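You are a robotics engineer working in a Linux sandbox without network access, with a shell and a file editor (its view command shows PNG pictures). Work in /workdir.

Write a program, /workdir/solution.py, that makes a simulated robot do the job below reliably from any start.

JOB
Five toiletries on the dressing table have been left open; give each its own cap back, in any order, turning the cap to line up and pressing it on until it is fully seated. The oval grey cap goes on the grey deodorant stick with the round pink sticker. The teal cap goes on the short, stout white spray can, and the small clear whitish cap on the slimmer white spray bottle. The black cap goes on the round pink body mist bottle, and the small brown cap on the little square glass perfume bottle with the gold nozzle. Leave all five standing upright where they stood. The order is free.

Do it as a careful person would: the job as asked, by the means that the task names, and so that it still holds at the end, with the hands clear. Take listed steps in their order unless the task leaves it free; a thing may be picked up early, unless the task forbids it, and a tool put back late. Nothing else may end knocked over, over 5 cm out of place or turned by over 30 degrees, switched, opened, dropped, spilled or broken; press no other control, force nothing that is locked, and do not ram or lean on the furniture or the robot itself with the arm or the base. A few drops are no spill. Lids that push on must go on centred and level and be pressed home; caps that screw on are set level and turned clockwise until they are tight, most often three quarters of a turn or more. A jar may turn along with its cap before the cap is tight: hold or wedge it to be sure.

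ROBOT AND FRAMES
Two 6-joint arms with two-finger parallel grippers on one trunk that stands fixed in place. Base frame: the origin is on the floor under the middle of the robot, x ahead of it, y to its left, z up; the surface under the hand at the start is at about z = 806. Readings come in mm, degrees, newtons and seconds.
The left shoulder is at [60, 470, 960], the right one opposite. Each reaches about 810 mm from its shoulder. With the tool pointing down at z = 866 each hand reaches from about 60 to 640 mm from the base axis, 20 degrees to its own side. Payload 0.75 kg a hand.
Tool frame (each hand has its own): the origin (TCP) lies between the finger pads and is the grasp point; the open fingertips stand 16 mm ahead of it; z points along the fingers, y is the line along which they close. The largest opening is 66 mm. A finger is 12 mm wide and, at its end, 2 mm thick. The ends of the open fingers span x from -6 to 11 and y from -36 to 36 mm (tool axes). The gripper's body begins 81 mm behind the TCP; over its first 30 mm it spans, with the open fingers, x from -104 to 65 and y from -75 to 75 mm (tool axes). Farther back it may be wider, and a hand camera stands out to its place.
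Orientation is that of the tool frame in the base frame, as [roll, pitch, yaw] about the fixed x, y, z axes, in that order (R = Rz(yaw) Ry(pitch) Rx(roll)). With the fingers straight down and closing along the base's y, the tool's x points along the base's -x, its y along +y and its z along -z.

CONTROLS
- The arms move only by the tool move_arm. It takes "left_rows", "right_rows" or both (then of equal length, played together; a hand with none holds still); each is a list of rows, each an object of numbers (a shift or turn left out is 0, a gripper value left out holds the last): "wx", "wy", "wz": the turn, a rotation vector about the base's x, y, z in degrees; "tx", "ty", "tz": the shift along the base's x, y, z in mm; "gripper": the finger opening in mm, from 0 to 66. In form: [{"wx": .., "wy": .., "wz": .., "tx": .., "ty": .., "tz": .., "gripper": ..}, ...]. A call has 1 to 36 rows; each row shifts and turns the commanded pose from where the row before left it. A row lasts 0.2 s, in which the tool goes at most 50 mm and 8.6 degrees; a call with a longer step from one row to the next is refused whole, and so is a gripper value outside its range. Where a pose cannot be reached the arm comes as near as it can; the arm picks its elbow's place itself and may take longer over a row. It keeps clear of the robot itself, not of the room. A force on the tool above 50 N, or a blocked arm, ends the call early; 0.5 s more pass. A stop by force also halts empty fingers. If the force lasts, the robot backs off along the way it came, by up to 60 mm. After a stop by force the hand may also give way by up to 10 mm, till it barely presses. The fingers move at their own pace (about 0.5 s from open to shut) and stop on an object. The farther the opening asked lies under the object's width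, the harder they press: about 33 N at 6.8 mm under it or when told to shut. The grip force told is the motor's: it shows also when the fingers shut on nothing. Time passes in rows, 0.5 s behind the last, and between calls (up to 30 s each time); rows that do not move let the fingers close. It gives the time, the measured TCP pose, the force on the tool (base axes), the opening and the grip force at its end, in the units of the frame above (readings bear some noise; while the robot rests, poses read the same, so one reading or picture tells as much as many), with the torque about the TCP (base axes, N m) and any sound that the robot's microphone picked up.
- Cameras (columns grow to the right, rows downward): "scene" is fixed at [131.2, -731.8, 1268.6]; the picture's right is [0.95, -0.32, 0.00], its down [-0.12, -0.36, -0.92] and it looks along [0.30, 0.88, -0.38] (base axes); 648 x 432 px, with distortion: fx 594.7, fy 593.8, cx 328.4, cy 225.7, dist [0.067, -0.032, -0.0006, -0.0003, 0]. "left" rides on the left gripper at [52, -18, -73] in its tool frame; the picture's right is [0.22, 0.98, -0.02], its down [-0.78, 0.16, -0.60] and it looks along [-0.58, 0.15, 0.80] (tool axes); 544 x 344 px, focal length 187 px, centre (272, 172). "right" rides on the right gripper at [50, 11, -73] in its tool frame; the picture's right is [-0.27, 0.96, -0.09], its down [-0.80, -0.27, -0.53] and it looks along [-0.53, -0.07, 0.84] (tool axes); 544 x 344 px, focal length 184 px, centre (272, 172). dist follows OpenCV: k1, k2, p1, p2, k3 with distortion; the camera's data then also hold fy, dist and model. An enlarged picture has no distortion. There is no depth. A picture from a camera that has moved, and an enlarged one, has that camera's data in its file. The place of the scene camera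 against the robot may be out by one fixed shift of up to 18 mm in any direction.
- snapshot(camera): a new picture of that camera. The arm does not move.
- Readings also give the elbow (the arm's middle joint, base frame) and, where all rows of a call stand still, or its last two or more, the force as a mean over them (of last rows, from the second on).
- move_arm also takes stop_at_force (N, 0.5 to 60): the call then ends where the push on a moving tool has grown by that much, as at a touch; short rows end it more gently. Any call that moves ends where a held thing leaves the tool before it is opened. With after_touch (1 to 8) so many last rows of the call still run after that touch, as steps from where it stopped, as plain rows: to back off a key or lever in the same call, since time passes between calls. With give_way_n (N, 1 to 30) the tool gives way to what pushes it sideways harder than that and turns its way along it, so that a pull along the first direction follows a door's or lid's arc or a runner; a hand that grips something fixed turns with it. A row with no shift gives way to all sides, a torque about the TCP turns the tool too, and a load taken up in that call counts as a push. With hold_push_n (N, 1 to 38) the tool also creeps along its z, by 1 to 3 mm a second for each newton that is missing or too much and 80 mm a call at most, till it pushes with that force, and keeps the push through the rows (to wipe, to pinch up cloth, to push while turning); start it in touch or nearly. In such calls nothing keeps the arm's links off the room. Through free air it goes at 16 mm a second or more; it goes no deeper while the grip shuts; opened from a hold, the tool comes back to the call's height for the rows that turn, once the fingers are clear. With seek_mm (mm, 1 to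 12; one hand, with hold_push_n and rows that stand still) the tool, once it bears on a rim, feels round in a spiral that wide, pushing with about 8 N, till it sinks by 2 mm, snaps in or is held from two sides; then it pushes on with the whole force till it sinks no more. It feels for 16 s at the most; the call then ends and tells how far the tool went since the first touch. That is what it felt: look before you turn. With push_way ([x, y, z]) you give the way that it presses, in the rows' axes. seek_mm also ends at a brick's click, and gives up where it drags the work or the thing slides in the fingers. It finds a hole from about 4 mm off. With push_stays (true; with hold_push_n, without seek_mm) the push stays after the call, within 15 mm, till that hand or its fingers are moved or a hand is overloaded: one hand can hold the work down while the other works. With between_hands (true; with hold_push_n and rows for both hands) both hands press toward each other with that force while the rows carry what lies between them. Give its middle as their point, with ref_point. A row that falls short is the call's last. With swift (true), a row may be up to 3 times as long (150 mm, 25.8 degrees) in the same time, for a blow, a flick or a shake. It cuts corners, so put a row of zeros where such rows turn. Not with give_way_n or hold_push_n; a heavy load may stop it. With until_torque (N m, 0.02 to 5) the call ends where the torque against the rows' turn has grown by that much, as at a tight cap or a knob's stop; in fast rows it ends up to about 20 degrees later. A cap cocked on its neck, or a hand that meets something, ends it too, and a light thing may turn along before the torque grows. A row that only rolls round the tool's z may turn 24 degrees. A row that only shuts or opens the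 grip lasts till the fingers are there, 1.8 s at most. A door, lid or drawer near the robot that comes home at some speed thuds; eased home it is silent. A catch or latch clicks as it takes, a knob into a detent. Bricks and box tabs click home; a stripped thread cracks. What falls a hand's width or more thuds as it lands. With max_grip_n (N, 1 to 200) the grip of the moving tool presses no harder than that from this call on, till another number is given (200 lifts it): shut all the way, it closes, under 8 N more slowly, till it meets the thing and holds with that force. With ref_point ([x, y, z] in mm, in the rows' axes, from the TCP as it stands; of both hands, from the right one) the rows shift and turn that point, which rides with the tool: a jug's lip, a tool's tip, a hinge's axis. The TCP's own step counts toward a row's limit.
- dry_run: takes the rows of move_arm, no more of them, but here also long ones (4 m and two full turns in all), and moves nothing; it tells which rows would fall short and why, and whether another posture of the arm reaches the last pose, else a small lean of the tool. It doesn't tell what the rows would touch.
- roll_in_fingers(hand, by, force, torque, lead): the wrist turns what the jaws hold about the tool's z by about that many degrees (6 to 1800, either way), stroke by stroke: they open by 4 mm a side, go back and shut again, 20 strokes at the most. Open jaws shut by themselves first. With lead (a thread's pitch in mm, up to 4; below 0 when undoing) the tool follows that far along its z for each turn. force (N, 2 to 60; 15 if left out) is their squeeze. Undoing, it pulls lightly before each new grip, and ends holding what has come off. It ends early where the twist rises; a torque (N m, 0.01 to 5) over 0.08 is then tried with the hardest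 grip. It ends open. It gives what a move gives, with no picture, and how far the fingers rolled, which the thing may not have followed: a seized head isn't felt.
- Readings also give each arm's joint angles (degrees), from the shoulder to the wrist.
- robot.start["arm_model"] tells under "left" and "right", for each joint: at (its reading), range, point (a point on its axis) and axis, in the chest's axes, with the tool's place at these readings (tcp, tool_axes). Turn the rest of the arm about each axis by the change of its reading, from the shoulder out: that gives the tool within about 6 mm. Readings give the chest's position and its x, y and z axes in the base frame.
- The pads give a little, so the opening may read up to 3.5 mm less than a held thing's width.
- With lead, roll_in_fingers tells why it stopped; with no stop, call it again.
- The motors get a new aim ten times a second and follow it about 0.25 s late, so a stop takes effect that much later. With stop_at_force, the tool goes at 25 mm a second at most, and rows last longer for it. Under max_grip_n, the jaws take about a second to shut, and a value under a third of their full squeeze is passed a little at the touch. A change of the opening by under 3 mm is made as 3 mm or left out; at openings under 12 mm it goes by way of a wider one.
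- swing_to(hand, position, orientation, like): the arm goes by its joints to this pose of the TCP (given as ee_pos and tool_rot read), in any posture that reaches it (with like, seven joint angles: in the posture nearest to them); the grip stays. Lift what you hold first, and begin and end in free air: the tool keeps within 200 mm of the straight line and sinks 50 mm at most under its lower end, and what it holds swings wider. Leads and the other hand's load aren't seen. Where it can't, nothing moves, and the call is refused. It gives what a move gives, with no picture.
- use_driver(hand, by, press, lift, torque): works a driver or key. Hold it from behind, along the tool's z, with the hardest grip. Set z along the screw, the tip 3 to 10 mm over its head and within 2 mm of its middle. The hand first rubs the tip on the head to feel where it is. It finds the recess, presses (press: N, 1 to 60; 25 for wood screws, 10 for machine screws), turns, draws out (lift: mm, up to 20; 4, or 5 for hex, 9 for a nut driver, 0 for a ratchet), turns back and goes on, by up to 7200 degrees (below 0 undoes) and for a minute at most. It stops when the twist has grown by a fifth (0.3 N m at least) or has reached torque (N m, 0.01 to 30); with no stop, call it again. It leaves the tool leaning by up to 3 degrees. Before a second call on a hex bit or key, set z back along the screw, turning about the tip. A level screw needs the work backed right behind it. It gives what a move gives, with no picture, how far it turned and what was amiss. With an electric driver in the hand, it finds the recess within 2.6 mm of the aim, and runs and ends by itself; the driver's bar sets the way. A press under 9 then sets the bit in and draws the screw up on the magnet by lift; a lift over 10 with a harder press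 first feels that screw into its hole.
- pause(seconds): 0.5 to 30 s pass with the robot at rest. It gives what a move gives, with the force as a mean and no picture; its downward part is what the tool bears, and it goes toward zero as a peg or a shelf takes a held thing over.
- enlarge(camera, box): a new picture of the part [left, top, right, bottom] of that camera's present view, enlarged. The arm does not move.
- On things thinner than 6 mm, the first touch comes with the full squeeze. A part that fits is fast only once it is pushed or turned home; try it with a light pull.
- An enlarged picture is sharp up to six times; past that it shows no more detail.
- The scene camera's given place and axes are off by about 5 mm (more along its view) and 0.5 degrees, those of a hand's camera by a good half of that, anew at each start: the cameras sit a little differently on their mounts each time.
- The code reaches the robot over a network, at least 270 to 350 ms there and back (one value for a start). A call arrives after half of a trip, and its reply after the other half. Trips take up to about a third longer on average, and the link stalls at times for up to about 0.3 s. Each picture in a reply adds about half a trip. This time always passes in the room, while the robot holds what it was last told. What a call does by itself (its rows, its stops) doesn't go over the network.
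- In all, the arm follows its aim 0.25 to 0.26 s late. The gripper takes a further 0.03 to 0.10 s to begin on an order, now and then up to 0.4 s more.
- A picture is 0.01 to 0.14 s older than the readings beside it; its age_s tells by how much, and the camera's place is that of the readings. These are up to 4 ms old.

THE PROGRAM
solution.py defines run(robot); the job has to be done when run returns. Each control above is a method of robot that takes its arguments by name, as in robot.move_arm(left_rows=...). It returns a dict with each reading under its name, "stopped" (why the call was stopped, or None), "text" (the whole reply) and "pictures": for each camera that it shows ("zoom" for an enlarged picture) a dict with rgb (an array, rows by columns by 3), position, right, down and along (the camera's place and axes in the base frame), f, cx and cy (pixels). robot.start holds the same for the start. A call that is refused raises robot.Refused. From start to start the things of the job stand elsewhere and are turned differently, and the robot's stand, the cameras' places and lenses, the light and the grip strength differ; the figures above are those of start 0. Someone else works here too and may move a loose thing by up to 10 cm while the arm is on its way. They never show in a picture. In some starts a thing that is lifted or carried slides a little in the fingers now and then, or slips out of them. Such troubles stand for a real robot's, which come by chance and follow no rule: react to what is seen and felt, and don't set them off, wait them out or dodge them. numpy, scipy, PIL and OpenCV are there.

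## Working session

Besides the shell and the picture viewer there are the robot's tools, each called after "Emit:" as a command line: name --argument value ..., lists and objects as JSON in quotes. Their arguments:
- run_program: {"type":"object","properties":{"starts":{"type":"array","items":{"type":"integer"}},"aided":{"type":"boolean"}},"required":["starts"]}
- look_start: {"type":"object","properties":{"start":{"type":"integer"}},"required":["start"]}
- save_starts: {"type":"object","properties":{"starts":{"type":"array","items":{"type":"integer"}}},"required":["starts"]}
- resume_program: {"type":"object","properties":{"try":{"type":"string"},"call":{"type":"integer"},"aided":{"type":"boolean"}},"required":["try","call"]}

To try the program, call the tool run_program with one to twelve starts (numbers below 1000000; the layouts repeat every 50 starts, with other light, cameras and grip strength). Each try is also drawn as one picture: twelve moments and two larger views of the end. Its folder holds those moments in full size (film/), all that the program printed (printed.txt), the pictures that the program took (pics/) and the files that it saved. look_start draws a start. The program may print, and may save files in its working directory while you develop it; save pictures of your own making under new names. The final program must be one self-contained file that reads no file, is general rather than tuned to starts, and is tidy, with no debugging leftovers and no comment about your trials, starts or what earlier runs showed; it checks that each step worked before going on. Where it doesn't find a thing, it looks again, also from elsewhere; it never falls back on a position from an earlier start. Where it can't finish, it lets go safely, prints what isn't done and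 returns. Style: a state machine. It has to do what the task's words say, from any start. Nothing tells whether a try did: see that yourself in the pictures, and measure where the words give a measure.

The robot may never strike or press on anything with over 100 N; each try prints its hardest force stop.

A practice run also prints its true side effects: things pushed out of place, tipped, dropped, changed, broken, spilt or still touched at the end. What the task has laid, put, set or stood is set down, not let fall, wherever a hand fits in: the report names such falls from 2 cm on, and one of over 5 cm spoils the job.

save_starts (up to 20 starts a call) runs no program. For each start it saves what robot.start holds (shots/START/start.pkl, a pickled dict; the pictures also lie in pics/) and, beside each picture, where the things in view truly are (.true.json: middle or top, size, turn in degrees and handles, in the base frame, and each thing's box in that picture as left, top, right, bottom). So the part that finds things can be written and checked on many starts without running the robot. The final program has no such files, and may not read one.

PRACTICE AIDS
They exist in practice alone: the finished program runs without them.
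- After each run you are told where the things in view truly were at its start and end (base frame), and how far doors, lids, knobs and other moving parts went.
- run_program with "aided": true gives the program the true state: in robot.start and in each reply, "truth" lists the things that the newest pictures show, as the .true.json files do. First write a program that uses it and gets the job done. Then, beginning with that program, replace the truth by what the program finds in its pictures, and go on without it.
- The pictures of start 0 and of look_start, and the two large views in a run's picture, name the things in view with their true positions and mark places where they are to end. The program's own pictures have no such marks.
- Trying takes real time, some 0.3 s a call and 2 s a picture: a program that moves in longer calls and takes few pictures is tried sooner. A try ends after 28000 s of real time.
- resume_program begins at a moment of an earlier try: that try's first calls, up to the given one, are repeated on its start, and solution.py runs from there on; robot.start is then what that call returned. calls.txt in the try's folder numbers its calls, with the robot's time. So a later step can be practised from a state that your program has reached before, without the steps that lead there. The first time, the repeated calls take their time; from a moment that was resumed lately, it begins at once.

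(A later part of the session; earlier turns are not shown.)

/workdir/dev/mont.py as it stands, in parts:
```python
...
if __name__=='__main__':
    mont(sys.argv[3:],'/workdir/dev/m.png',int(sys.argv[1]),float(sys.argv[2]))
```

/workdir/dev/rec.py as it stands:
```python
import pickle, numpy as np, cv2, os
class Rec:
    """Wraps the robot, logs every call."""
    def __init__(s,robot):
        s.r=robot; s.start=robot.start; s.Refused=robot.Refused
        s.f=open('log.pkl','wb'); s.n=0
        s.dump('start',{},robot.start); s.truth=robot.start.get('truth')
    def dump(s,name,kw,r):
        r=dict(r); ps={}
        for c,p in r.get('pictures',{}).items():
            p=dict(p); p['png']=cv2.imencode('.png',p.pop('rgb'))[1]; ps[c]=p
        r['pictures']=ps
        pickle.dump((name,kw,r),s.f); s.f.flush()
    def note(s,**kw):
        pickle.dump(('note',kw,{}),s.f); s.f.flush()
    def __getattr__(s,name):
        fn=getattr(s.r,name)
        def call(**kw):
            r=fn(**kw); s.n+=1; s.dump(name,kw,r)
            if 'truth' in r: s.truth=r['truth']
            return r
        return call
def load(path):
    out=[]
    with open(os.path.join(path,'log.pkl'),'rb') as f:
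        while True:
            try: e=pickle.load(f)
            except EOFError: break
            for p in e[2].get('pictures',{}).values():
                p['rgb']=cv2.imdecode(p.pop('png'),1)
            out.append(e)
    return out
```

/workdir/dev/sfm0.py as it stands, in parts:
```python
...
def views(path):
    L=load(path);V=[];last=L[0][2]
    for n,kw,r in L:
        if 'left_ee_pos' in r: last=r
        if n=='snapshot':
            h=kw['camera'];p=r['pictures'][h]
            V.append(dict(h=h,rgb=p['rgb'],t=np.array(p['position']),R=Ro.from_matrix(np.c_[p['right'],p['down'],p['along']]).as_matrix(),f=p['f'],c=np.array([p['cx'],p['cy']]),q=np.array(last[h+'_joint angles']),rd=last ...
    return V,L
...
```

```bash
cd /workdir
cat > dev/p1_arm.py <<'E'
import cv2
import numpy as np
from scipy.optimize import least_squares
from scipy.sparse import coo_matrix
from scipy.sparse.csgraph import connected_components
from scipy.spatial.transform import Rotation

UP = np.array([0.0, 0.0, 1.0])


class Trouble(Exception):
    """A step did not work out."""


# ---------------------------------------------------------------- kinematics

SHOULDER = {"left": np.array([60.0, 470.0, 960.0]), "right": np.array([60.0, -470.0, 960.0])}
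UPPER_ARM = np.array([59.55, 0.0, 300.0])
FOREARM = 300.0
HAND = 199.7
JOINT_LOW = np.radians([-120, -60, 30, -120, 15, -165])
JOINT_HIGH = np.radians([120, 67, 160, 120, 121, 165])
FRICTION_LAG = np.radians([0.17, 1.15, 0.45, 0.12, 0.10, 0.15])
OPEN = 66.0


def turn(axis, angle):
    """Rotation matrix about the x, y or z axis (0, 1, 2); radians."""
    c, s = np.cos(angle), np.sin(angle)
    i, j = (axis + 1) % 3, (axis + 2) % 3
    rot = np.eye(3)
    rot[i, i], rot[i, j], rot[j, i], rot[j, j] = c, -s, s, c
    return rot


def from_rotvec(vec):
    return cv2.Rodrigues(np.asarray(vec, float))[0]


def to_rotvec(rot):
    return Rotation.from_matrix(rot).as_rotvec()


def unit(vec):
    return vec / (np.linalg.norm(vec, axis=-1, keepdims=True) + 1e-12)


def attitude(heading, lean):
    """Tool axes for fingers that lean from straight down toward a heading; degrees."""
    return turn(2, np.radians(heading)) @ turn(1, np.radians(180 - lean))


def chain(side, q):
    """The tool's place and axes, and a point on and the direction of each joint's axis."""
    upper = turn(2, q[0]) @ turn(1, q[1])
    fore = upper @ turn(1, q[2])
    rolled = fore @ turn(2, q[3])
    rot = rolled @ turn(1, q[4]) @ turn(2, q[5])
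    elbow = SHOULDER[side] + upper @ UPPER_ARM
    wrist = elbow + FOREARM * fore[:, 2]
    points = np.array([SHOULDER[side], SHOULDER[side], elbow, wrist, wrist, wrist])
    axes = np.array([UP, upper[:, 1], upper[:, 1], fore[:, 2], rolled[:, 1], rot[:, 2]])
    return wrist + HAND * rot[:, 2], rot, points, axes


def forward(side, q):
    return chain(side, q)[:2]


def inverse(side, pos, rot):
    """Joint angles, elbow up, for a tool pose; a pose too far off gives a straight elbow."""
    wrist = pos - HAND * rot[:, 2] - SHOULDER[side]
    upper, kink = np.linalg.norm(UPPER_ARM), np.arctan2(UPPER_ARM[0], UPPER_ARM[2])
    waist = np.arctan2(wrist[1], wrist[0])
    bend = np.arccos(np.clip((wrist @ wrist - upper**2 - FOREARM**2) / (2 * upper * FOREARM), -1, 1))
    lift = np.arctan2(np.hypot(*wrist[:2]), wrist[2])
    lift -= np.arctan2(FOREARM * np.sin(bend), upper + FOREARM * np.cos(bend))
    hand = (turn(2, waist) @ turn(1, lift + bend)).T @ rot
    return np.array([waist, lift - kink, bend + kink, np.arctan2(hand[1, 2], hand[0, 2]),
                     np.arccos(np.clip(hand[2, 2], -1, 1)), np.arctan2(hand[2, 1], -hand[2, 0])])


def levers(side, q):
    """Joint torques (N m) with which the tool pushes straight down by one newton."""
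    pos, _, points, axes = chain(side, q)
    return -np.cross(axes, pos - points)[:, 2] / 1000


class Arm:
    """One arm: moves the true tool pose along straight lines, allowing for joint friction.

    errors holds what the calibration found: joint offsets (6), sag of four joints under the
    arm's weight (4), and the shift (3) and turn (3) of the camera on its bracket.
    """

    ERROR_SIZES = np.r_[np.radians([0.2, 0.4, 0.5, 2.5, 2.5, 2.5, 0.8, 1.0, 2.0, 2.0]),
                        [3.0] * 3, np.radians([0.35] * 3)]

    def __init__(self, robot, side):
        self.robot, self.side = robot, side
        self.errors = np.zeros(len(self.ERROR_SIZES))
        self.way = np.zeros(6)
        self.bias = np.zeros(6)
        self.note(robot.start)
        self.aim = self.read_pose
        pos, rot = self.read_pose
        picture = robot.start["pictures"][side]
        self.mount = rot.T @ (picture["position"] - pos), rot.T @ camera_axes(picture)

    def note(self, reply):
        side = self.side
        self.read_pose = (np.array(reply[side + "_ee_pos"]),
                          Rotation.from_euler("xyz", reply[side + "_tool_rot"], degrees=True).as_matrix())
        self.q = inverse(side, *self.read_pose)
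        self.force = np.array(reply[side + "_force"])
        self.width = reply[side + "_grip_width"]

    def offsets(self, q):
        return self.errors[:6] + np.r_[0, self.errors[6:10], 0] * levers(self.side, q)

    def pose(self, q=None):
        """The true tool pose at the present, or the given, joint readings."""
        q = self.q if q is None else q
        return forward(self.side, q + self.offsets(q))

    def camera_mount(self):
        return self.mount[0] + self.errors[10:13], from_rotvec(self.errors[13:16]) @ self.mount[1]

    def joints_for(self, pos, rot):
        q = inverse(self.side, pos, rot)
        return q - self.offsets(q)

    def reaches(self, pos, rot):
        q = self.joints_for(pos, rot)
        return bool(np.all((q > JOINT_LOW) & (q < JOINT_HIGH)))

    def send(self, aims, grip=None, **options):
        """Play joint aims as rows of move_arm; gives why the move was stopped, or None."""
        rows = []
        for q in aims:
            pos, rot = forward(self.side, q)
            step = np.r_[pos - self.aim[0], np.degrees(to_rotvec(rot @ self.aim[1].T))]
            parts = int(max(np.linalg.norm(step[:3]) / 48, np.linalg.norm(step[3:]) / 8.3)) + 1
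            row = dict(zip(("tx", "ty", "tz", "wx", "wy", "wz"), (step / parts).tolist()))
            if grip is not None:
                row["gripper"] = float(grip)
            rows += [row] * parts
            self.aim = pos, rot
        for first in range(0, len(rows), 36):
            reply = self.robot.move_arm(**{self.side + "_rows": rows[first:first + 36]}, **options)
            self.note(reply)
            self.text = reply["text"]
            if reply["stopped"]:
                self.aim, self.way = self.read_pose, np.zeros(6)
                return reply["stopped"]
        return None

    def follow(self, path, grip=None, **options):
        """Go through joint angles, each aim leading by the lag that friction gives its joint."""
        aims, last = [], self.q
        for q in path:
            moves = np.abs(q - last) > np.radians(0.04) + 0.1 * FRICTION_LAG
            self.way = np.where(moves, np.sign(q - last), self.way)
            last = np.where(moves, q, last)
            aims.append(q + self.bias + self.way * FRICTION_LAG)
        stopped = self.send(aims + aims[-1:], grip, **options)
        if not stopped:
            self.bias = np.clip(self.bias + 0.8 * (path[-1] - self.q), -0.06, 0.06)
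        return stopped

    def line(self, pos, rot, pace):
        """Joint angles along a straight line that starts and ends softly; pace is mm a row."""
        here, axes = self.pose()
        swing = to_rotvec(rot @ axes.T)
        count = int(max(np.linalg.norm(pos - here) / pace, np.linalg.norm(swing) / np.radians(5))) + 2
        shares = (1 - np.cos(np.linspace(0, np.pi, count + 1)[1:])) / 2
        return [self.joints_for(here + s * (pos - here), from_rotvec(s * swing) @ axes) for s in shares]

    def move(self, pos, rot, pace=25.0, grip=None):
        stopped = self.follow(self.line(pos, rot, pace), grip)
        if stopped:
            raise Trouble(stopped)

    def look(self):
        return View(self, self.robot.snapshot(camera=self.side)["pictures"][self.side])


E
cat > dev/p2_view.py <<'E'
# ------------------------------------------------------------------ pictures

FINGER = np.array([(x, y, z) for z, xs, ys in ((17, (-7, 7), (-1, 4)), (-52, (-27, 27), (-1, 20)),
                                              (-66, (-27, 27), (-1, 26))) for x in xs for y in ys], float)


def camera_axes(picture):
    return Rotation.from_matrix(np.c_[picture["right"], picture["down"], picture["along"]]).as_matrix()


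class View:
    """A picture of a hand camera, with the camera's true pose as far as it is calibrated."""

    def __init__(self, arm, picture):
        self.arm, self.rgb, self.width = arm, picture["rgb"], arm.width
        self.focal = picture["f"]
        self.centre = np.array([picture["cx"], picture["cy"]]) - 0.5
        rot = camera_axes(picture) @ arm.mount[1].T
        self.q = inverse(arm.side, picture["position"] - rot @ arm.mount[0], rot)
        self.keypoints = None
        self.place()

    def place(self):
        self.tool = pos, rot = self.arm.pose(self.q)
        shift, axes = self.arm.camera_mount()
        self.pos, self.rot = pos + rot @ shift, rot @ axes

    def project(self, points):
        local = (points - self.pos) @ self.rot
        return local[..., :2] / np.maximum(local[..., 2:], 1.0) * self.focal + self.centre

    def rays(self, pixels):
        return unit(np.c_[(pixels - self.centre) / self.focal, np.ones(len(pixels))]) @ self.rot.T

    def clear_of_fingers(self, margin=0):
        """A mask that is 1 where the fingers do not hide the room."""
        mask = np.ones(self.rgb.shape[:2], np.uint8)
        pos, rot = self.tool
        for sign in (1, -1):
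            corners = (FINGER + [0, self.width / 2, 0]) * [1, sign, 1]
            hull = cv2.convexHull(self.project(corners @ rot.T + pos).round().astype(np.int32))
            cv2.fillConvexPoly(mask, hull, 0)
        return cv2.erode(mask, np.ones((2 * margin + 1,) * 2, np.uint8))

    def features(self):
        if self.keypoints is None:
            grey = (255 * (cv2.cvtColor(self.rgb, cv2.COLOR_RGB2GRAY) / 255) ** 0.6).astype(np.uint8)
            sift = cv2.SIFT_create(900, contrastThreshold=0.015, enable_precise_upscale=True)
            found, codes = sift.detectAndCompute(grey, self.clear_of_fingers(4))
            codes = np.zeros((0, 128), np.float32) if codes is None else codes
            self.keypoints = (np.array([k.pt for k in found]).reshape(-1, 2),
                              np.sqrt(codes / codes.sum(1, keepdims=True)))
        return self.keypoints


# --------------------------------------------------------------- calibration

def match_features(a, b, gate):
    """Pairs of features that look alike and whose rays meet within gate (radians)."""
    (pixels_a, codes_a), (pixels_b, codes_b) = a.features(), b.features()
    if min(len(pixels_a), len(pixels_b)) < 2:
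        return np.zeros((0, 2), int)
    planes = unit(np.cross(b.pos - a.pos, a.rays(pixels_a)))
    alike = (codes_a @ codes_b.T) * (np.abs(planes @ b.rays(pixels_b).T) < gate)
    i, j = np.arange(len(pixels_a)), alike.argmax(1)
    best, mutual = alike[i, j], alike.argmax(0)[j] == i
    alike[i, j] = 0
    good = mutual & (best > 0.92) & (1 - best < 0.55 * (1 - alike.max(1)))
    return np.c_[i, j][good]


def triangulate(origins, rays, track):
    """For each track the point nearest to its rays, and how firmly they fix it."""
    across = np.eye(3) - rays[:, :, None] * rays[:, None, :]
    gather = coo_matrix((np.ones(len(track)), (track, np.arange(len(track))))).tocsr()
    normal = (gather @ across.reshape(-1, 9)).reshape(-1, 3, 3) + 1e-9 * np.eye(3)
    moment = gather @ (across @ origins[:, :, None])[:, :, 0]
    return np.linalg.solve(normal, moment[:, :, None])[:, :, 0], normal


def calibrate(arms, views):
    """Find the arms' errors that make the views agree; gives the points seen in the room."""
    first = np.cumsum([0] + [len(v.features()[0]) for v in views])
    owner = np.repeat(np.arange(len(views)), np.diff(first))
    pixel = 1 / views[0].focal

    def all_rays():
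        return np.array([v.pos for v in views])[owner], np.vstack([v.rays(v.features()[0]) for v in views])

    def all_matches(gate):
        return np.vstack([match_features(a, b, gate) + first[[i, j]]
                          for i, a in enumerate(views) for j, b in enumerate(views[:i])
                          if 25 < np.linalg.norm(a.pos - b.pos) < 330]).T

    def adjust(misfit, scale):
        def residuals(x):
            for arm, errors in zip(arms, x.reshape(len(arms), -1)):
                arm.errors = errors * Arm.ERROR_SIZES
            for view in views:
                view.place()
            off = misfit() / scale
            return np.r_[np.sign(off) * np.sqrt(np.log1p(off**2)), x]

        begin = np.concatenate([arm.errors / Arm.ERROR_SIZES for arm in arms])
        residuals(least_squares(residuals, begin, method="lm", ftol=1e-4, max_nfev=400).x)

    def ray_gaps():
        origins, rays = all_rays()
        return np.sum(unit(np.cross(origins[right] - origins[left], rays[left])) * rays[right], 1)

    def point_gaps():
        origins, rays = (part[used] for part in all_rays())
        return unit(triangulate(origins, rays, track)[0][track] - origins) - rays

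    if not any(arm.errors.any() for arm in arms):
        left, right = all_matches(0.15)
        if len(left) < 200:
            raise Trouble("the hand cameras show too little to calibrate the arms")
        for scale in (6, 1.5):
            adjust(ray_gaps, scale * pixel)
    left, right = all_matches(8 * pixel)
    close = np.abs(ray_gaps()) < 1.5 * pixel
    links = coo_matrix((np.ones(close.sum()), (left[close], right[close])), (len(owner),) * 2)
    label = connected_components(links, directed=False)[1]
    used = np.flatnonzero(np.bincount(label)[label] >= 3)
    for limit in (4, 1.8):
        track = np.unique(label[used], return_inverse=True)[1]
        strays = np.bincount(track, np.linalg.norm(point_gaps(), axis=1) > limit * pixel)
        used = used[strays[track] == 0]
        track = np.unique(label[used], return_inverse=True)[1]
        adjust(lambda: point_gaps().ravel(), 0.5 * pixel)
    points, firmness = triangulate(*(part[used] for part in all_rays()), track)
    return points[np.linalg.eigvalsh(firmness)[:, 0] > 0.01]


E
cat > dev/build.py <<'E'
import glob
open('/workdir/dev/sol.py','w').write(''.join(open(f).read() for f in sorted(glob.glob('/workdir/dev/p[0-9]_*.py'))).rstrip()+'\n')
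E
python3 dev/build.py
cat > solution.py <<'E'
import numpy as np, sys, time
sys.path.insert(0,'/workdir/dev')
from rec import Rec
from sol import *
np.set_printoptions(precision=2,suppress=True,linewidth=200)
def T(robot,name):
    for t in robot.truth:
        if t['name']==name: return t
def run(robot):
    robot=Rec(robot)
    sys.stdout=open('out.txt','w',1)
    z0=T(robot,'pink body mist')['foot_top_z'][0]
    arms=[Arm(robot,s) for s in ('left','right')]
    zs=min(a.pose()[0][2] for a in arms)
    def go(a,x,y,z,hd,ln):
        sg=1 if a.side=='left' else -1
        p=np.array([x,sg*y,z],float);R=attitude(sg*hd,ln)
        while not a.reaches(p,R) or a.joints_for(p,R)[2]<np.radians(40): p[:2]+=5*unit(SHOULDER[a.side][:2]-p[:2])
        a.move(p,R)
        robot.note(side=a.side,want=a.joints_for(p,R),q=a.q,cmd=inverse(a.side,*a.aim),way=a.way)
        print(a.side,p,a.pose()[0]-p,np.degrees(a.bias),a.force)
        return a.look()
    V=[]
    for a in arms: V.append(go(a,320,290,zs,0,10))
    for a in arms:
        for x,y,hd,ln in [(400,270,0,0),(390,200,-45,0),(370,130,-10,0),(340,60,-20,25),(300,130,10,20),(330,190,45,5),(290,220,0,25),(310,290,-50,20)]:
            V.append(go(a,x,y,zs,hd,ln))
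    for a in arms:
        for x,y,hd,ln in [(400,300,-65,10),(410,210,-20,10),(400,110,-20,15),(370,30,-15,25),(300,80,0,25),(300,180,0,25),(330,250,35,15),(310,300,0,20)]:
            V.append(go(a,x,y,z0+185,hd,ln))
E
```

```text
(no output)
```

Emit:
run_program --starts '[2,4,9,11,20,25]' --aided true

```text
start 2: the program ran to its end; ended at 104 s after 68 calls; force stops 0; side effects: none; picture: runs/009_start2/film.png
truly, at the start (base frame, mm): deodorant stick middle [470.0, 234.0, 842.0], turned -84.0 degrees; dry shampoo can middle [556.0, 12.0, 835.0], turned 13.0 degrees; small face mist middle [514.0, -170.0, 838.0], turned -74.0 degrees; pink body mist middle [398.0, -70.0, 840.0], turned -100.0 degrees; square perfume bottle middle [439.0, -228.0, 828.0], turned 73.0 degrees; dry shampoo can cap middle [352.0, 88.0, 809.0], turned -51.0 degrees; pink body mist spray button middle [398.0, -70.0, 897.0], slid to -0.0 (shut 0.0, open 4.0); deodorant stick cap middle [366.0, 170.0, 809.0], turned -80.0 degrees; small face mist cap middle [342.0, -32.0, 806.0], turned -77.0 degrees; dry shampoo can spray button middle [556.0, 12.0, 888.0], slid to -0.0 (shut 0.0, open 4.0); pink body mist cap middle [341.0, -137.0, 808.0], turned -52.0 degrees; green mousse can cap middle [634.0, 36.0, 1005.0], turned -117.0 degrees; square perfume bottle spray button middle [439.0, -228.0, 873.0], slid to -0.0 (shut 0.0, open 4.0); lilac liner brush middle [610.0, 199.0, 897.0], turned -179.0 degrees; square perfume bottle cap middle [322.0, -224.0, 806.0], turned -86.0 degrees; round perfume bottle cap middle [650.0, 171.0, 1009.0], turned -99.0 degrees
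truly, at the end (base frame, mm): deodorant stick middle [470.0, 234.0, 842.0], turned -84.0 degrees; dry shampoo can middle [556.0, 12.0, 835.0], turned 13.0 degrees; small face mist middle [514.0, -170.0, 838.0], turned -74.0 degrees; pink body mist middle [398.0, -70.0, 840.0], turned -100.0 degrees; square perfume bottle middle [439.0, -228.0, 828.0], turned 73.0 degrees; square perfume bottle cap middle [322.0, -224.0, 806.0], turned -86.0 degrees; deodorant stick cap middle [366.0, 170.0, 809.0], turned -80.0 degrees; pink body mist cap middle [341.0, -137.0, 808.0], turned -52.0 degrees; small face mist spray button middle [514.0, -170.0, 893.0], slid to -0.0 (shut 0.0, open 4.0); pink body mist spray button middle [398.0, -70.0, 897.0], slid to -0.0 (shut 0.0, open 4.0); dry shampoo can cap middle [352.0, 88.0, 809.0], turned -51.0 degrees; speaker play button middle [532.0, 377.0, 834.0], slid to -0.0 (shut 0.0, open 2.0); mascara cap middle [514.0, -473.0, 873.0], turned -145.0 degrees; no smoking sign middle [360.0, -510.0, 792.0], turned -100.0 degrees; setting spray middle [595.0, -377.0, 953.0], turned -137.0 degrees; setting spray cap middle [595.0, -377.0, 1022.0], turned -137.0 degrees
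truly, parts that move: pink body mist spray button slides from 0 (shut) to 4 (open) mm: -0 at the start, -0 to -0 on the way, -0 at the end; dry shampoo can spray button slides from 0 (shut) to 4 (open) mm: -0 at the start, -0 to -0 on the way, -0 at the end; square perfume bottle spray button slides from 0 (shut) to 4 (open) mm: -0 at the start, -0 to -0 on the way, -0 at the end; small face mist spray button slides from 0 (shut) to 4 (open) mm: -0 at the start, -0 to -0 on the way, -0 at the end; speaker play button slides from 0 (shut) to 2 (open) mm: -0 at the start, -0 to -0 on the way, -0 at the end; speaker power button slides from 0 (shut) to 2 (open) mm: -0 at the start, -0 to -0 on the way, -0 at the end; drop-shaped perfume bottle spray button slides from 0 (shut) to 4 (open) mm: -0 at the start, -0 to -0 on the way, -0 at the end; deodorant spray button slides from 0 (shut) to 3 (open) mm: -0 at the start, -0 to -0 on the way, -0 at the end

start 4: the program ran to its end; ended at 106 s after 68 calls; force stops 0; side effects: none; picture: runs/009_start4/film.png
truly, at the start (base frame, mm): deodorant stick middle [364.0, 179.0, 772.0], turned -111.0 degrees; dry shampoo can middle [474.0, 179.0, 767.0], turned 18.0 degrees; small face mist middle [460.0, -55.0, 770.0], turned -70.0 degrees; pink body mist middle [410.0, -130.0, 772.0], turned -143.0 degrees; square perfume bottle middle [472.0, -255.0, 760.0], turned 92.0 degrees; pink body mist spray button middle [410.0, -130.0, 826.0], slid to -0.0 (shut 0.0, open 4.0); small face mist spray button middle [460.0, -55.0, 823.0], slid to -0.0 (shut 0.0, open 4.0); setting spray cap middle [551.0, -243.0, 924.0], turned -133.0 degrees; square perfume bottle cap middle [293.0, -117.0, 740.0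], turned -99.0 degrees; square perfume bottle spray button middle [472.0, -255.0, 802.0], slid to -0.0 (shut 0.0, open 4.0); pink body mist cap middle [305.0, -38.0, 742.0], turned -126.0 degrees; setting spray middle [551.0, -243.0, 869.0], turned -133.0 degrees; powder jar lid middle [569.0, -180.0, 846.0], turned -73.0 degrees; roll-on cap middle [534.0, -80.0, 807.0], turned -146.0 degrees; green mousse can cap middle [564.0, 142.0, 927.0], turned -135.0 degrees; deodorant spray button middle [586.0, -62.0, 898.0], slid to -0.0 (shut 0.0, open 3.0)
truly, at the end (base frame, mm): deodorant stick middle [364.0, 179.0, 772.0], turned -111.0 degrees; dry shampoo can middle [474.0, 179.0, 767.0], turned 18.0 degrees; small face mist middle [460.0, -55.0, 770.0], turned -70.0 degrees; pink body mist middle [410.0, -130.0, 772.0], turned -143.0 degrees; square perfume bottle middle [472.0, -255.0, 760.0], turned 92.0 degrees; deodorant stick cap middle [311.0, 260.0, 742.0], turned -91.0 degrees; square perfume bottle spray button middle [472.0, -255.0, 802.0], slid to -0.0 (shut 0.0, open 4.0); mascara cap middle [488.0, -336.0, 795.0], turned -141.0 degrees; no smoking sign middle [349.0, -380.0, 727.0], turned -96.0 degrees; dry shampoo can cap middle [304.0, 174.0, 743.0], turned -50.0 degrees; pink body mist spray button middle [410.0, -130.0, 826.0], slid to -0.0 (shut 0.0, open 4.0); charging cable plug middle [274.0, -412.0, 730.0], turned 104.0 degrees; no entry sign middle [368.0, -413.0, 728.0], turned -98.0 degrees; dry shampoo can spray button middle [474.0, 179.0, 817.0], slid to -0.0 (shut 0.0, open 4.0); white charging cable middle [311.0, -431.0, 730.0]; silver mascara middle [488.0, -336.0, 768.0], turned -141.0 degrees
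truly, parts that move: pink body mist spray button slides from 0 (shut) to 4 (open) mm: -0 at the start, -0 to -0 on the way, -0 at the end; small face mist spray button slides from 0 (shut) to 4 (open) mm: -0 at the start, -0 to -0 on the way, -0 at the end; square perfume bottle spray button slides from 0 (shut) to 4 (open) mm: -0 at the start, -0 to -0 on the way, -0 at the end; deodorant spray button slides from 0 (shut) to 3 (open) mm: -0 at the start, -0 to -0 on the way, -0 at the end; dry shampoo can spray button slides from 0 (shut) to 4 (open) mm: -0 at the start, -0 to -0 on the way, -0 at the end; drop-shaped perfume bottle spray button slides from 0 (shut) to 4 (open) mm: -0 at the start, -0 to -0 on the way, -0 at the end; peach perfume bottle spray button slides from 0 (shut) to 4 (open) mm: -0 at the start, -0 to -0 on the way, -0 at the end; curler handle turns from 0 (shut) to 15 (open) degrees: -0 at the start, -0 to -0 on the way, -0 at the end

start 9: the program ran to its end; ended at 110 s after 68 calls; force stops 0; side effects: none; picture: runs/009_start9/film.png
truly, at the start (base frame, mm): deodorant stick middle [361.0, 449.0, 764.0], turned 8.0 degrees; dry shampoo can middle [529.0, 187.0, 762.0], turned 74.0 degrees; small face mist middle [460.0, 169.0, 763.0], turned -67.0 degrees; pink body mist middle [552.0, 88.0, 765.0], turned 178.0 degrees; square perfume bottle middle [343.0, -184.0, 755.0], turned -96.0 degrees; round perfume bottle cap middle [600.0, 337.0, 922.0], turned -83.0 degrees; square perfume bottle spray button middle [343.0, -184.0, 797.0], slid to -0.0 (shut 0.0, open 4.0); pink body mist cap middle [357.0, 24.0, 736.0], turned -105.0 degrees; square perfume bottle cap middle [368.0, -81.0, 734.0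], turned -85.0 degrees; drop-shaped perfume bottle spray button middle [617.0, 398.0, 902.0], slid to -0.0 (shut 0.0, open 4.0); drop-shaped perfume bottle cap middle [617.0, 398.0, 902.0], turned -86.0 degrees; lilac liner brush middle [561.0, 357.0, 819.0], turned -169.0 degrees; travel atomiser cap middle [602.0, 447.0, 892.0], turned -82.0 degrees; round perfume bottle middle [600.0, 337.0, 864.0], turned -83.0 degrees; tall perfume bottle cap middle [631.0, 455.0, 947.0], turned -76.0 degrees; peach perfume bottle spray button middle [642.0, 348.0, 911.0], slid to -0.0 (shut 0.0, open 4.0)
truly, at the end (base frame, mm): deodorant stick middle [361.0, 449.0, 764.0], turned 8.0 degrees; dry shampoo can middle [529.0, 187.0, 762.0], turned 74.0 degrees; small face mist middle [460.0, 169.0, 763.0], turned -67.0 degrees; pink body mist middle [552.0, 88.0, 765.0], turned 178.0 degrees; square perfume bottle middle [343.0, -184.0, 755.0], turned -96.0 degrees; deodorant stick cap middle [329.0, 304.0, 736.0], turned -27.0 degrees; square perfume bottle spray button middle [343.0, -184.0, 797.0], slid to -0.0 (shut 0.0, open 4.0); dry shampoo can cap middle [350.0, 220.0, 738.0], turned -85.0 degrees; charging cable plug middle [380.0, -366.0, 725.0], turned 109.0 degrees; small face mist spray button middle [460.0, 169.0, 814.0], slid to -0.0 (shut 0.0, open 4.0); white charging cable middle [427.0, -366.0, 725.0]; no smoking sign middle [450.0, -326.0, 721.0], turned -90.0 degrees; charging cable plug middle [439.0, -406.0, 726.0], turned -97.0 degrees; no entry sign middle [473.0, -357.0, 723.0], turned -92.0 degrees; small face mist cap middle [368.0, 118.0, 735.0], turned -77.0 degrees; dry shampoo can spray button middle [529.0, 187.0, 813.0], slid to -0.0 (shut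 0.0, open 4.0)
truly, parts that move: square perfume bottle spray button slides from 0 (shut) to 4 (open) mm: -0 at the start, -0 to -0 on the way, -0 at the end; drop-shaped perfume bottle spray button slides from 0 (shut) to 4 (open) mm: -0 at the start, -0 to -0 on the way, -0 at the end; peach perfume bottle spray button slides from 0 (shut) to 4 (open) mm: -0 at the start, -0 to -0 on the way, -0 at the end; small face mist spray button slides from 0 (shut) to 4 (open) mm: -0 at the start, -0 to -0 on the way, -0 at the end; pink body mist spray button slides from 0 (shut) to 4 (open) mm: -0 at the start, -0 to -0 on the way, -0 at the end; dry shampoo can spray button slides from 0 (shut) to 4 (open) mm: -0 at the start, -0 to -0 on the way, -0 at the end; curler handle turns from 0 (shut) to 15 (open) degrees: -0 at the start, -0 to -0 on the way, -0 at the end

start 11: the program ran to its end; ended at 104 s after 68 calls; force stops 0; side effects: none; picture: runs/009_start11/film.png
truly, at the start (base frame, mm): deodorant stick middle [445.0, 316.0, 926.0], turned 62.0 degrees; dry shampoo can middle [567.0, -6.0, 919.0], turned 132.0 degrees; small face mist middle [516.0, -164.0, 923.0], turned 171.0 degrees; pink body mist middle [498.0, -253.0, 925.0], turned 28.0 degrees; square perfume bottle middle [387.0, -264.0, 911.0], turned -109.0 degrees; pink body mist cap middle [339.0, -125.0, 890.0], turned -154.0 degrees; dry shampoo can cap middle [375.0, 94.0, 891.0], turned -131.0 degrees; square perfume bottle spray button middle [387.0, -264.0, 960.0], slid to -0.0 (shut 0.0, open 5.0); small face mist cap middle [347.0, -2.0, 889.0], turned -54.0 degrees; square perfume bottle cap middle [325.0, -231.0, 888.0], turned -94.0 degrees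; deodorant stick cap middle [381.0, 199.0, 891.0], turned -97.0 degrees; small face mist spray button middle [516.0, -164.0, 983.0], slid to -0.0 (shut 0.0, open 5.0); pink body mist spray button middle [498.0, -253.0, 988.0], slid to -0.0 (shut 0.0, open 5.0); dry shampoo can spray button middle [567.0, -6.0, 975.0], slid to -0.0 (shut 0.0, open 5.0); roll-on cap middle [598.0, -195.0, 966.0], turned -151.0 degrees; green mousse can cap middle [644.0, 39.0, 1099.0], turned -76.0 degrees
truly, at the end (base frame, mm): deodorant stick middle [445.0, 316.0, 926.0], turned 62.0 degrees; dry shampoo can middle [567.0, -6.0, 919.0], turned 132.0 degrees; small face mist middle [516.0, -164.0, 923.0], turned 171.0 degrees; pink body mist middle [498.0, -253.0, 925.0], turned 28.0 degrees; square perfume bottle middle [387.0, -264.0, 911.0], turned -109.0 degrees; square perfume bottle spray button middle [387.0, -264.0, 960.0], slid to -0.0 (shut 0.0, open 5.0); square perfume bottle cap middle [325.0, -231.0, 888.0], turned -94.0 degrees; pink body mist spray button middle [498.0, -253.0, 988.0], slid to -0.0 (shut 0.0, open 5.0); deodorant stick cap middle [381.0, 199.0, 891.0], turned -97.0 degrees; pink body mist cap middle [339.0, -125.0, 890.0], turned -154.0 degrees; dry shampoo can cap middle [375.0, 94.0, 891.0], turned -131.0 degrees; no smoking sign middle [353.0, -510.0, 873.0], turned -102.0 degrees; setting spray middle [593.0, -383.0, 1050.0], turned -119.0 degrees; speaker play button middle [558.0, 390.0, 918.0], slid to -0.0 (shut 0.0, open 2.0); setting spray cap middle [593.0, -383.0, 1125.0], turned -119.0 degrees; silver mascara middle [511.0, -478.0, 922.0], turned -147.0 degrees
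truly, parts that move: square perfume bottle spray button slides from 0 (shut) to 5 (open) mm: -0 at the start, -0 to -0 on the way, -0 at the end; small face mist spray button slides from 0 (shut) to 5 (open) mm: -0 at the start, -0 to -0 on the way, -0 at the end; pink body mist spray button slides from 0 (shut) to 5 (open) mm: -0 at the start, -0 to -0 on the way, -0 at the end; dry shampoo can spray button slides from 0 (shut) to 5 (open) mm: -0 at the start, -0 to -0 on the way, -0 at the end; speaker play button slides from 0 (shut) to 2 (open) mm: -0 at the start, -0 to -0 on the way, -0 at the end; speaker power button slides from 0 (shut) to 2 (open) mm: -0 at the start, -0 to -0 on the way, -0 at the end; curler handle turns from 0 (shut) to 15 (open) degrees: -0 at the start, -0 to -0 on the way, -0 at the end; deodorant spray button slides from 0 (shut) to 3 (open) mm: -0 at the start, -0 to -0 on the way, -0 at the end

start 20: the program ran to its end; ended at 103 s after 68 calls; force stops 0; side effects: none; picture: runs/009_start20/film.png
truly, at the start (base frame, mm): deodorant stick middle [426.0, 312.0, 846.0], turned 18.0 degrees; dry shampoo can middle [382.0, 228.0, 839.0], turned 67.0 degrees; small face mist middle [311.0, 127.0, 842.0], turned -91.0 degrees; pink body mist middle [431.0, 94.0, 844.0], turned -147.0 degrees; square perfume bottle middle [341.0, -273.0, 833.0], turned -69.0 degrees; dry shampoo can spray button middle [382.0, 228.0, 891.0], slid to -0.0 (shut 0.0, open 4.0); small face mist spray button middle [311.0, 127.0, 897.0], slid to -0.0 (shut 0.0, open 4.0); pink body mist cap middle [310.0, -30.0, 812.0], turned -83.0 degrees; pink body mist spray button middle [431.0, 94.0, 901.0], slid to -0.0 (shut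 0.0, open 4.0); square perfume bottle cap middle [319.0, -155.0, 811.0], turned -72.0 degrees; square perfume bottle spray button middle [341.0, -273.0, 881.0], slid to -0.0 (shut 0.0, open 4.0); green mousse can cap middle [584.0, 163.0, 1007.0], turned -55.0 degrees; round perfume bottle cap middle [586.0, 307.0, 1019.0], turned -91.0 degrees; small face mist cap middle [320.0, 64.0, 811.0], turned -119.0 degrees; roll-on cap middle [568.0, -78.0, 880.0], turned -116.0 degrees; deodorant stick cap middle [306.0, 283.0, 813.0], turned -90.0 degrees
truly, at the end (base frame, mm): deodorant stick middle [426.0, 312.0, 846.0], turned 18.0 degrees; dry shampoo can middle [382.0, 228.0, 839.0], turned 67.0 degrees; small face mist middle [311.0, 127.0, 842.0], turned -91.0 degrees; pink body mist middle [431.0, 94.0, 844.0], turned -147.0 degrees; square perfume bottle middle [341.0, -273.0, 833.0], turned -69.0 degrees; square perfume bottle spray button middle [341.0, -273.0, 881.0], slid to -0.0 (shut 0.0, open 4.0); dry shampoo can spray button middle [382.0, 228.0, 891.0], slid to -0.0 (shut 0.0, open 4.0); deodorant stick cap middle [306.0, 283.0, 813.0], turned -90.0 degrees; small face mist spray button middle [311.0, 127.0, 897.0], slid to -0.0 (shut 0.0, open 4.0); dry shampoo can cap middle [305.0, 179.0, 813.0], turned -86.0 degrees; square perfume bottle cap middle [319.0, -155.0, 811.0], turned -72.0 degrees; no smoking sign middle [389.0, -418.0, 796.0], turned -92.0 degrees; charging cable plug middle [309.0, -460.0, 800.0], turned 107.0 degrees; mascara cap middle [538.0, -360.0, 875.0], turned -137.0 degrees; lilac liner brush middle [541.0, 330.0, 904.0], turned -171.0 degrees; pink body mist spray button middle [431.0, 94.0, 901.0], slid to -0.0 (shut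 0.0, open 4.0)
truly, parts that move: dry shampoo can spray button slides from 0 (shut) to 4 (open) mm: -0 at the start, -0 to -0 on the way, -0 at the end; small face mist spray button slides from 0 (shut) to 4 (open) mm: -0 at the start, -0 to -0 on the way, -0 at the end; pink body mist spray button slides from 0 (shut) to 4 (open) mm: -0 at the start, -0 to -0 on the way, -0 at the end; square perfume bottle spray button slides from 0 (shut) to 4 (open) mm: -0 at the start, -0 to -0 on the way, -0 at the end; curler handle turns from 0 (shut) to 15 (open) degrees: -0 at the start, -0 to -0 on the way, -0 at the end; drop-shaped perfume bottle spray button slides from 0 (shut) to 4 (open) mm: -0 at the start, -0 to -0 on the way, -0 at the end

start 25: the program ran to its end; ended at 108 s after 68 calls; force stops 0; side effects: none; picture: runs/009_start25/film.png
truly, at the start (base frame, mm): deodorant stick middle [589.0, 291.0, 867.0], turned -159.0 degrees; dry shampoo can middle [618.0, 192.0, 862.0], turned 33.0 degrees; small face mist middle [594.0, -23.0, 867.0], turned -99.0 degrees; pink body mist middle [467.0, -104.0, 869.0], turned 87.0 degrees; square perfume bottle middle [430.0, -241.0, 855.0], turned 126.0 degrees; pink body mist spray button middle [467.0, -104.0, 930.0], slid to -0.0 (shut 0.0, open 4.0); pink body mist cap middle [377.0, -109.0, 835.0], turned -123.0 degrees; square perfume bottle spray button middle [430.0, -241.0, 901.0], slid to -0.0 (shut 0.0, open 4.0); small face mist cap middle [380.0, -19.0, 833.0], turned -72.0 degrees; square perfume bottle cap middle [355.0, -227.0, 832.0], turned -96.0 degrees; dry shampoo can cap middle [391.0, 96.0, 836.0], turned -78.0 degrees; small face mist spray button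 middle [594.0, -23.0, 926.0], slid to -0.0 (shut 0.0, open 4.0); roll-on cap middle [617.0, -205.0, 902.0], turned -119.0 degrees; roll-on deodorant middle [617.0, -205.0, 865.0], turned -119.0 degrees; wide table drawer middle [484.0, -73.0, 724.0], slid to -0.0 (shut 0.0, open 301.0); deodorant stick cap middle [407.0, 192.0, 835.0], turned -71.0 degrees
truly, at the end (base frame, mm): deodorant stick middle [589.0, 291.0, 867.0], turned -159.0 degrees; dry shampoo can middle [618.0, 192.0, 862.0], turned 33.0 degrees; small face mist middle [594.0, -23.0, 867.0], turned -99.0 degrees; pink body mist middle [467.0, -104.0, 869.0], turned 87.0 degrees; square perfume bottle middle [430.0, -241.0, 855.0], turned 126.0 degrees; square perfume bottle spray button middle [430.0, -241.0, 901.0], slid to -0.0 (shut 0.0, open 4.0); square perfume bottle cap middle [355.0, -227.0, 832.0], turned -96.0 degrees; deodorant stick cap middle [407.0, 192.0, 835.0], turned -71.0 degrees; pink body mist spray button middle [467.0, -104.0, 930.0], slid to -0.0 (shut 0.0, open 4.0); pink body mist cap middle [377.0, -109.0, 835.0], turned -123.0 degrees; dry shampoo can cap middle [391.0, 96.0, 836.0], turned -78.0 degrees; no smoking sign middle [389.0, -513.0, 818.0], turned -101.0 degrees; charging cable plug middle [304.0, -542.0, 822.0], turned 102.0 degrees; mascara cap middle [548.0, -480.0, 900.0], turned -146.0 degrees; no entry sign middle [408.0, -552.0, 819.0], turned -103.0 degrees; white charging cable middle [342.0, -571.0, 821.0]
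truly, parts that move: pink body mist spray button slides from 0 (shut) to 4 (open) mm: -0 at the start, -0 to -0 on the way, -0 at the end; square perfume bottle spray button slides from 0 (shut) to 4 (open) mm: -0 at the start, -0 to -0 on the way, -0 at the end; small face mist spray button slides from 0 (shut) to 4 (open) mm: -0 at the start, -0 to -0 on the way, -0 at the end; wide table drawer slides from 0 (shut) to 301 (open) mm: -0 at the start, -0 to -0 on the way, -0 at the end; dry shampoo can spray button slides from 0 (shut) to 4 (open) mm: -0 at the start, -0 to -0 on the way, -0 at the end; speaker play button slides from 0 (shut) to 2 (open) mm: -0 at the start, -0 to -0 on the way, -0 at the end; speaker power button slides from 0 (shut) to 2 (open) mm: -0 at the start, -0 to -0 on the way, -0 at the end
```

```bash
cd /workdir
cat > dev/off.py <<'E'
import sys,time,pickle,os; sys.path.insert(0,'/workdir/dev')
from rec import load
from sol import *
np.set_printoptions(precision=2,suppress=True,linewidth=200)
class Fake:
    def __init__(s,start): s.start=start
def replay(path):
    L=load(path);rb=Fake(L[0][2]);arms={s:Arm(rb,s) for s in ('left','right')};V=[];T={}
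    for i,(n,kw,r) in enumerate(L):
        for t in r.get('truth',[]): T.setdefault(t['name'],t)
        if 'left_ee_pos' in r:
            for a in arms.values(): a.note(r)
        if n in('snapshot','enlarge') and kw['camera']!='scene':
            V.append(View(arms[kw['camera']],list(r['pictures'].values())[0]));V[-1].i=i;V[-1].kind=n
    return list(arms.values()),V,T,L
def grid(ims,cols,out='/workdir/dev/m.png',scale=1):
    ims=list(ims)
    while len(ims)%cols: ims.append(ims[0]*0)
    M=np.vstack([np.hstack(ims[i:i+cols]) for i in range(0,len(ims),cols)])
    if scale!=1: M=cv2.resize(M,None,fx=scale,fy=scale,interpolation=cv2.INTER_AREA)
    cv2.imwrite(out,M[...,::-1] if M.ndim==3 else M)
E
cat > dev/t1.py <<'E'
from off import *
for s in (2,4,9,11,20,25):
    arms,V,T,L=replay(f'runs/009_start{s}')
    for side in ('left','right'):
        N=[kw for n,kw,r in L if n=='note' and kw['side']==side]
        E=np.degrees([k['cmd']-k['q'] for k in N]);W=np.array([k['way'] for k in N])
        c=np.array([np.polyfit(W[:,i],E[:,i],1) for i in range(6)])
        print(s,side[0],'band',c[:,0],'bias',c[:,1],'res',(E-W*c[:,0]-c[:,1]).std(0))
    t0=time.time();P=calibrate(arms,V[:18]);e1=[a.errors.copy() for a in arms];p1=np.array([v.tool[0] for v in V]);t1=time.time()
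    P=calibrate(arms,V)
    print('   t',round(t1-t0,1),round(time.time()-t1,1),len(P),'tcp change',np.abs(np.array([v.tool[0] for v in V])-p1).max(0))
    for a in arms: print('   ',np.r_[np.degrees(a.errors[:10]),a.errors[10:13],np.degrees(a.errors[13:])])
    pickle.dump(([a.errors for a in arms],P),open(f'runs/009_start{s}/cal.pkl','wb'))
    if s==2: ims=[]
    for v in V[:2][s%2:s%2+1]:
        im=v.rgb.copy();m=v.clear_of_fingers();im[cv2.morphologyEx(m,cv2.MORPH_GRADIENT,np.ones((2,2)))>0]=(255,255,0);ims.append(im)
grid(ims,3)
E
python3 dev/t1.py | sed 's/  */ /g'
```

```text
2 l band [ 0.11 0.78 0.37 0.33 0.16 -0.08] bias [-0.25 0.08 0.23 0.45 -0.65 -0.71] res [0.44 0.4 0.47 0.66 0.58 0.56]
2 r band [ 0.12 0.72 0.39 0.32 0.18 -0.08] bias [ 0.2 0.17 -0.34 -0.4 -0.23 0.52] res [0.4 0.4 0.49 0.58 0.63 0.37]
 t 2.8 2.6 213 tcp change [3.41 3.71 3.11]
 [ 0.1 0.12 -0.36 0.05 0.22 5.27 -0.05 -0.13 0.31 -0.2 -1.2 1.35 4.09 -0.34 -0.17 0.09]
 [ 0.52 0.24 -0.23 -1.36 -0.15 0.58 -0.09 -0.74 -0.04 0.09 0.39 -1.26 0.11 -0.34 -0.14 0.03]
4 l band [ 0.02 0.71 0.31 0.19 0.3 -0.18] bias [-0.11 0.34 -0.67 0.29 -0.11 -0.39] res [0.36 0.31 0.59 0.69 0.66 0.49]
4 r band [ 0.12 0.78 0.41 0.27 0.28 -0.05] bias [ 0.1 -0.07 -0.13 -0.31 -0.27 0.6 ] res [0.4 0.4 0.55 0.66 0.57 0.5 ]
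 t 2.4 2.3 181 tcp change [3.59 4.25 3.05]
 [ 0.3 -0.06 0.25 -0.62 0.38 -1.79 0.37 -0.75 -0.49 -1.29 -1.2 -0.39 6.54 -0.13 0.19 -0.03]
 [-0.61 -0.21 0.08 2.78 -0.26 -3.7 -0.15 -0.31 -0.28 0.83 3.86 -2.3 -4.43 -0.04 -0.1 -0.03]
9 l band [ 0.13 1. 0.36 0.18 0.2 -0.1 ] bias [ 0.21 -0.28 -0.29 -0.37 -0.28 0.21] res [0.29 0.39 0.34 0.6 0.41 0.43]
9 r band [ 0.09 0.66 0.33 0.21 0.03 -0.22] bias [ 0.12 0.43 0.15 -0.47 -0.64 0.75] res [0.36 0.44 0.48 0.84 0.72 0.56]
 t 2.7 2.5 167 tcp change [8. 8.89 2.97]
 [ 0.8 -0.37 0.23 -2.95 1.79 -1.71 0.28 -0.19 -0.93 -0.9 2.36 -1.28 2.32 0.17 0.01 -0.03]
 [-0.57 -0.23 0.24 2.18 1.53 -0.05 -0.01 -0.22 -0.08 -0.02 0.6 -2.33 1.05 -0.19 -0.21 0.03]
11 l band [ 0.04 0.8 0.41 0.32 -0.04 0.02] bias [-0.32 -0.07 0.06 0.46 -0.28 -0.54] res [0.38 0.39 0.55 0.57 0.62 0.25]
11 r band [0.09 0.8 0.4 0.29 0.09 0.03] bias [ 0.27 -0.26 0.15 -0.4 -0.41 0.4 ] res [0.35 0.3 0.41 0.48 0.52 0.3 ]
 t 3.0 2.4 159 tcp change [6.66 4.55 8.02]
 [ 0.15 -0.16 0.01 -0.78 1.32 -0.8 -0.35 -0.1 0.08 0.56 -5.19 1.46 2.46 0.2 -0.31 -0.01]
 [ 0.71 -0.17 -0.41 -2.54 -1.04 -2.03 -0.01 0.01 0.9 0.34 4.35 -1.35 -0.35 0.05 -0.05 -0. ]
20 l band [0.09 0.84 0.48 0.27 0.11 0.15] bias [ 0.05 -0.07 -0.38 0.05 -0.05 -0.06] res [0.37 0.34 0.37 0.56 0.39 0.42]
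20 r band [0.13 0.87 0.43 0.32 0.15 0.05] bias [ 0.19 0.26 -0.03 -0.41 -0.46 0.48] res [0.43 0.42 0.51 0.66 0.61 0.49]
 t 2.7 2.7 213 tcp change [7.58 6.94 6.34]
 [-0.8 0.42 0.11 2.92 -1.87 -0.85 0.02 0.39 -0.32 0.23 0.16 3.6 -3.2 -0.06 0.14 -0.06]
 [ 0.07 0.31 0.42 -1.86 0.1 -1.08 -0.15 1.11 0.86 0.05 0.05 1.56 -1. -0.04 0.12 -0.04]
25 l band [0.18 1.14 0.53 0.13 0.46 0.35] bias [ 0.62 -0.96 0.66 -0.89 -1.24 0.63] res [0.18 0.44 0.47 0.24 0.67 0.26]
25 r band [0.12 0.86 0.39 0.31 0.17 0.14] bias [ 0.11 -0.13 0.25 -0.29 -0.56 0.47] res [0.36 0.39 0.55 0.57 0.64 0.3 ]
 t 3.0 2.2 152 tcp change [ 7.7 10.15 9.72]
 [ 0.36 0.56 -0.01 -3.79 -0.32 0.92 0.35 -0.19 -1.53 -0.34 -0.08 -1.64 -4.58 0.07 -0.51 0.04]
 [ 0.09 -0.12 0.1 2.49 -0.7 -0.23 -0.25 -0. 0.22 -0.5 0.62 -1.95 4.55 -0.06 -0.02 0.02]
```

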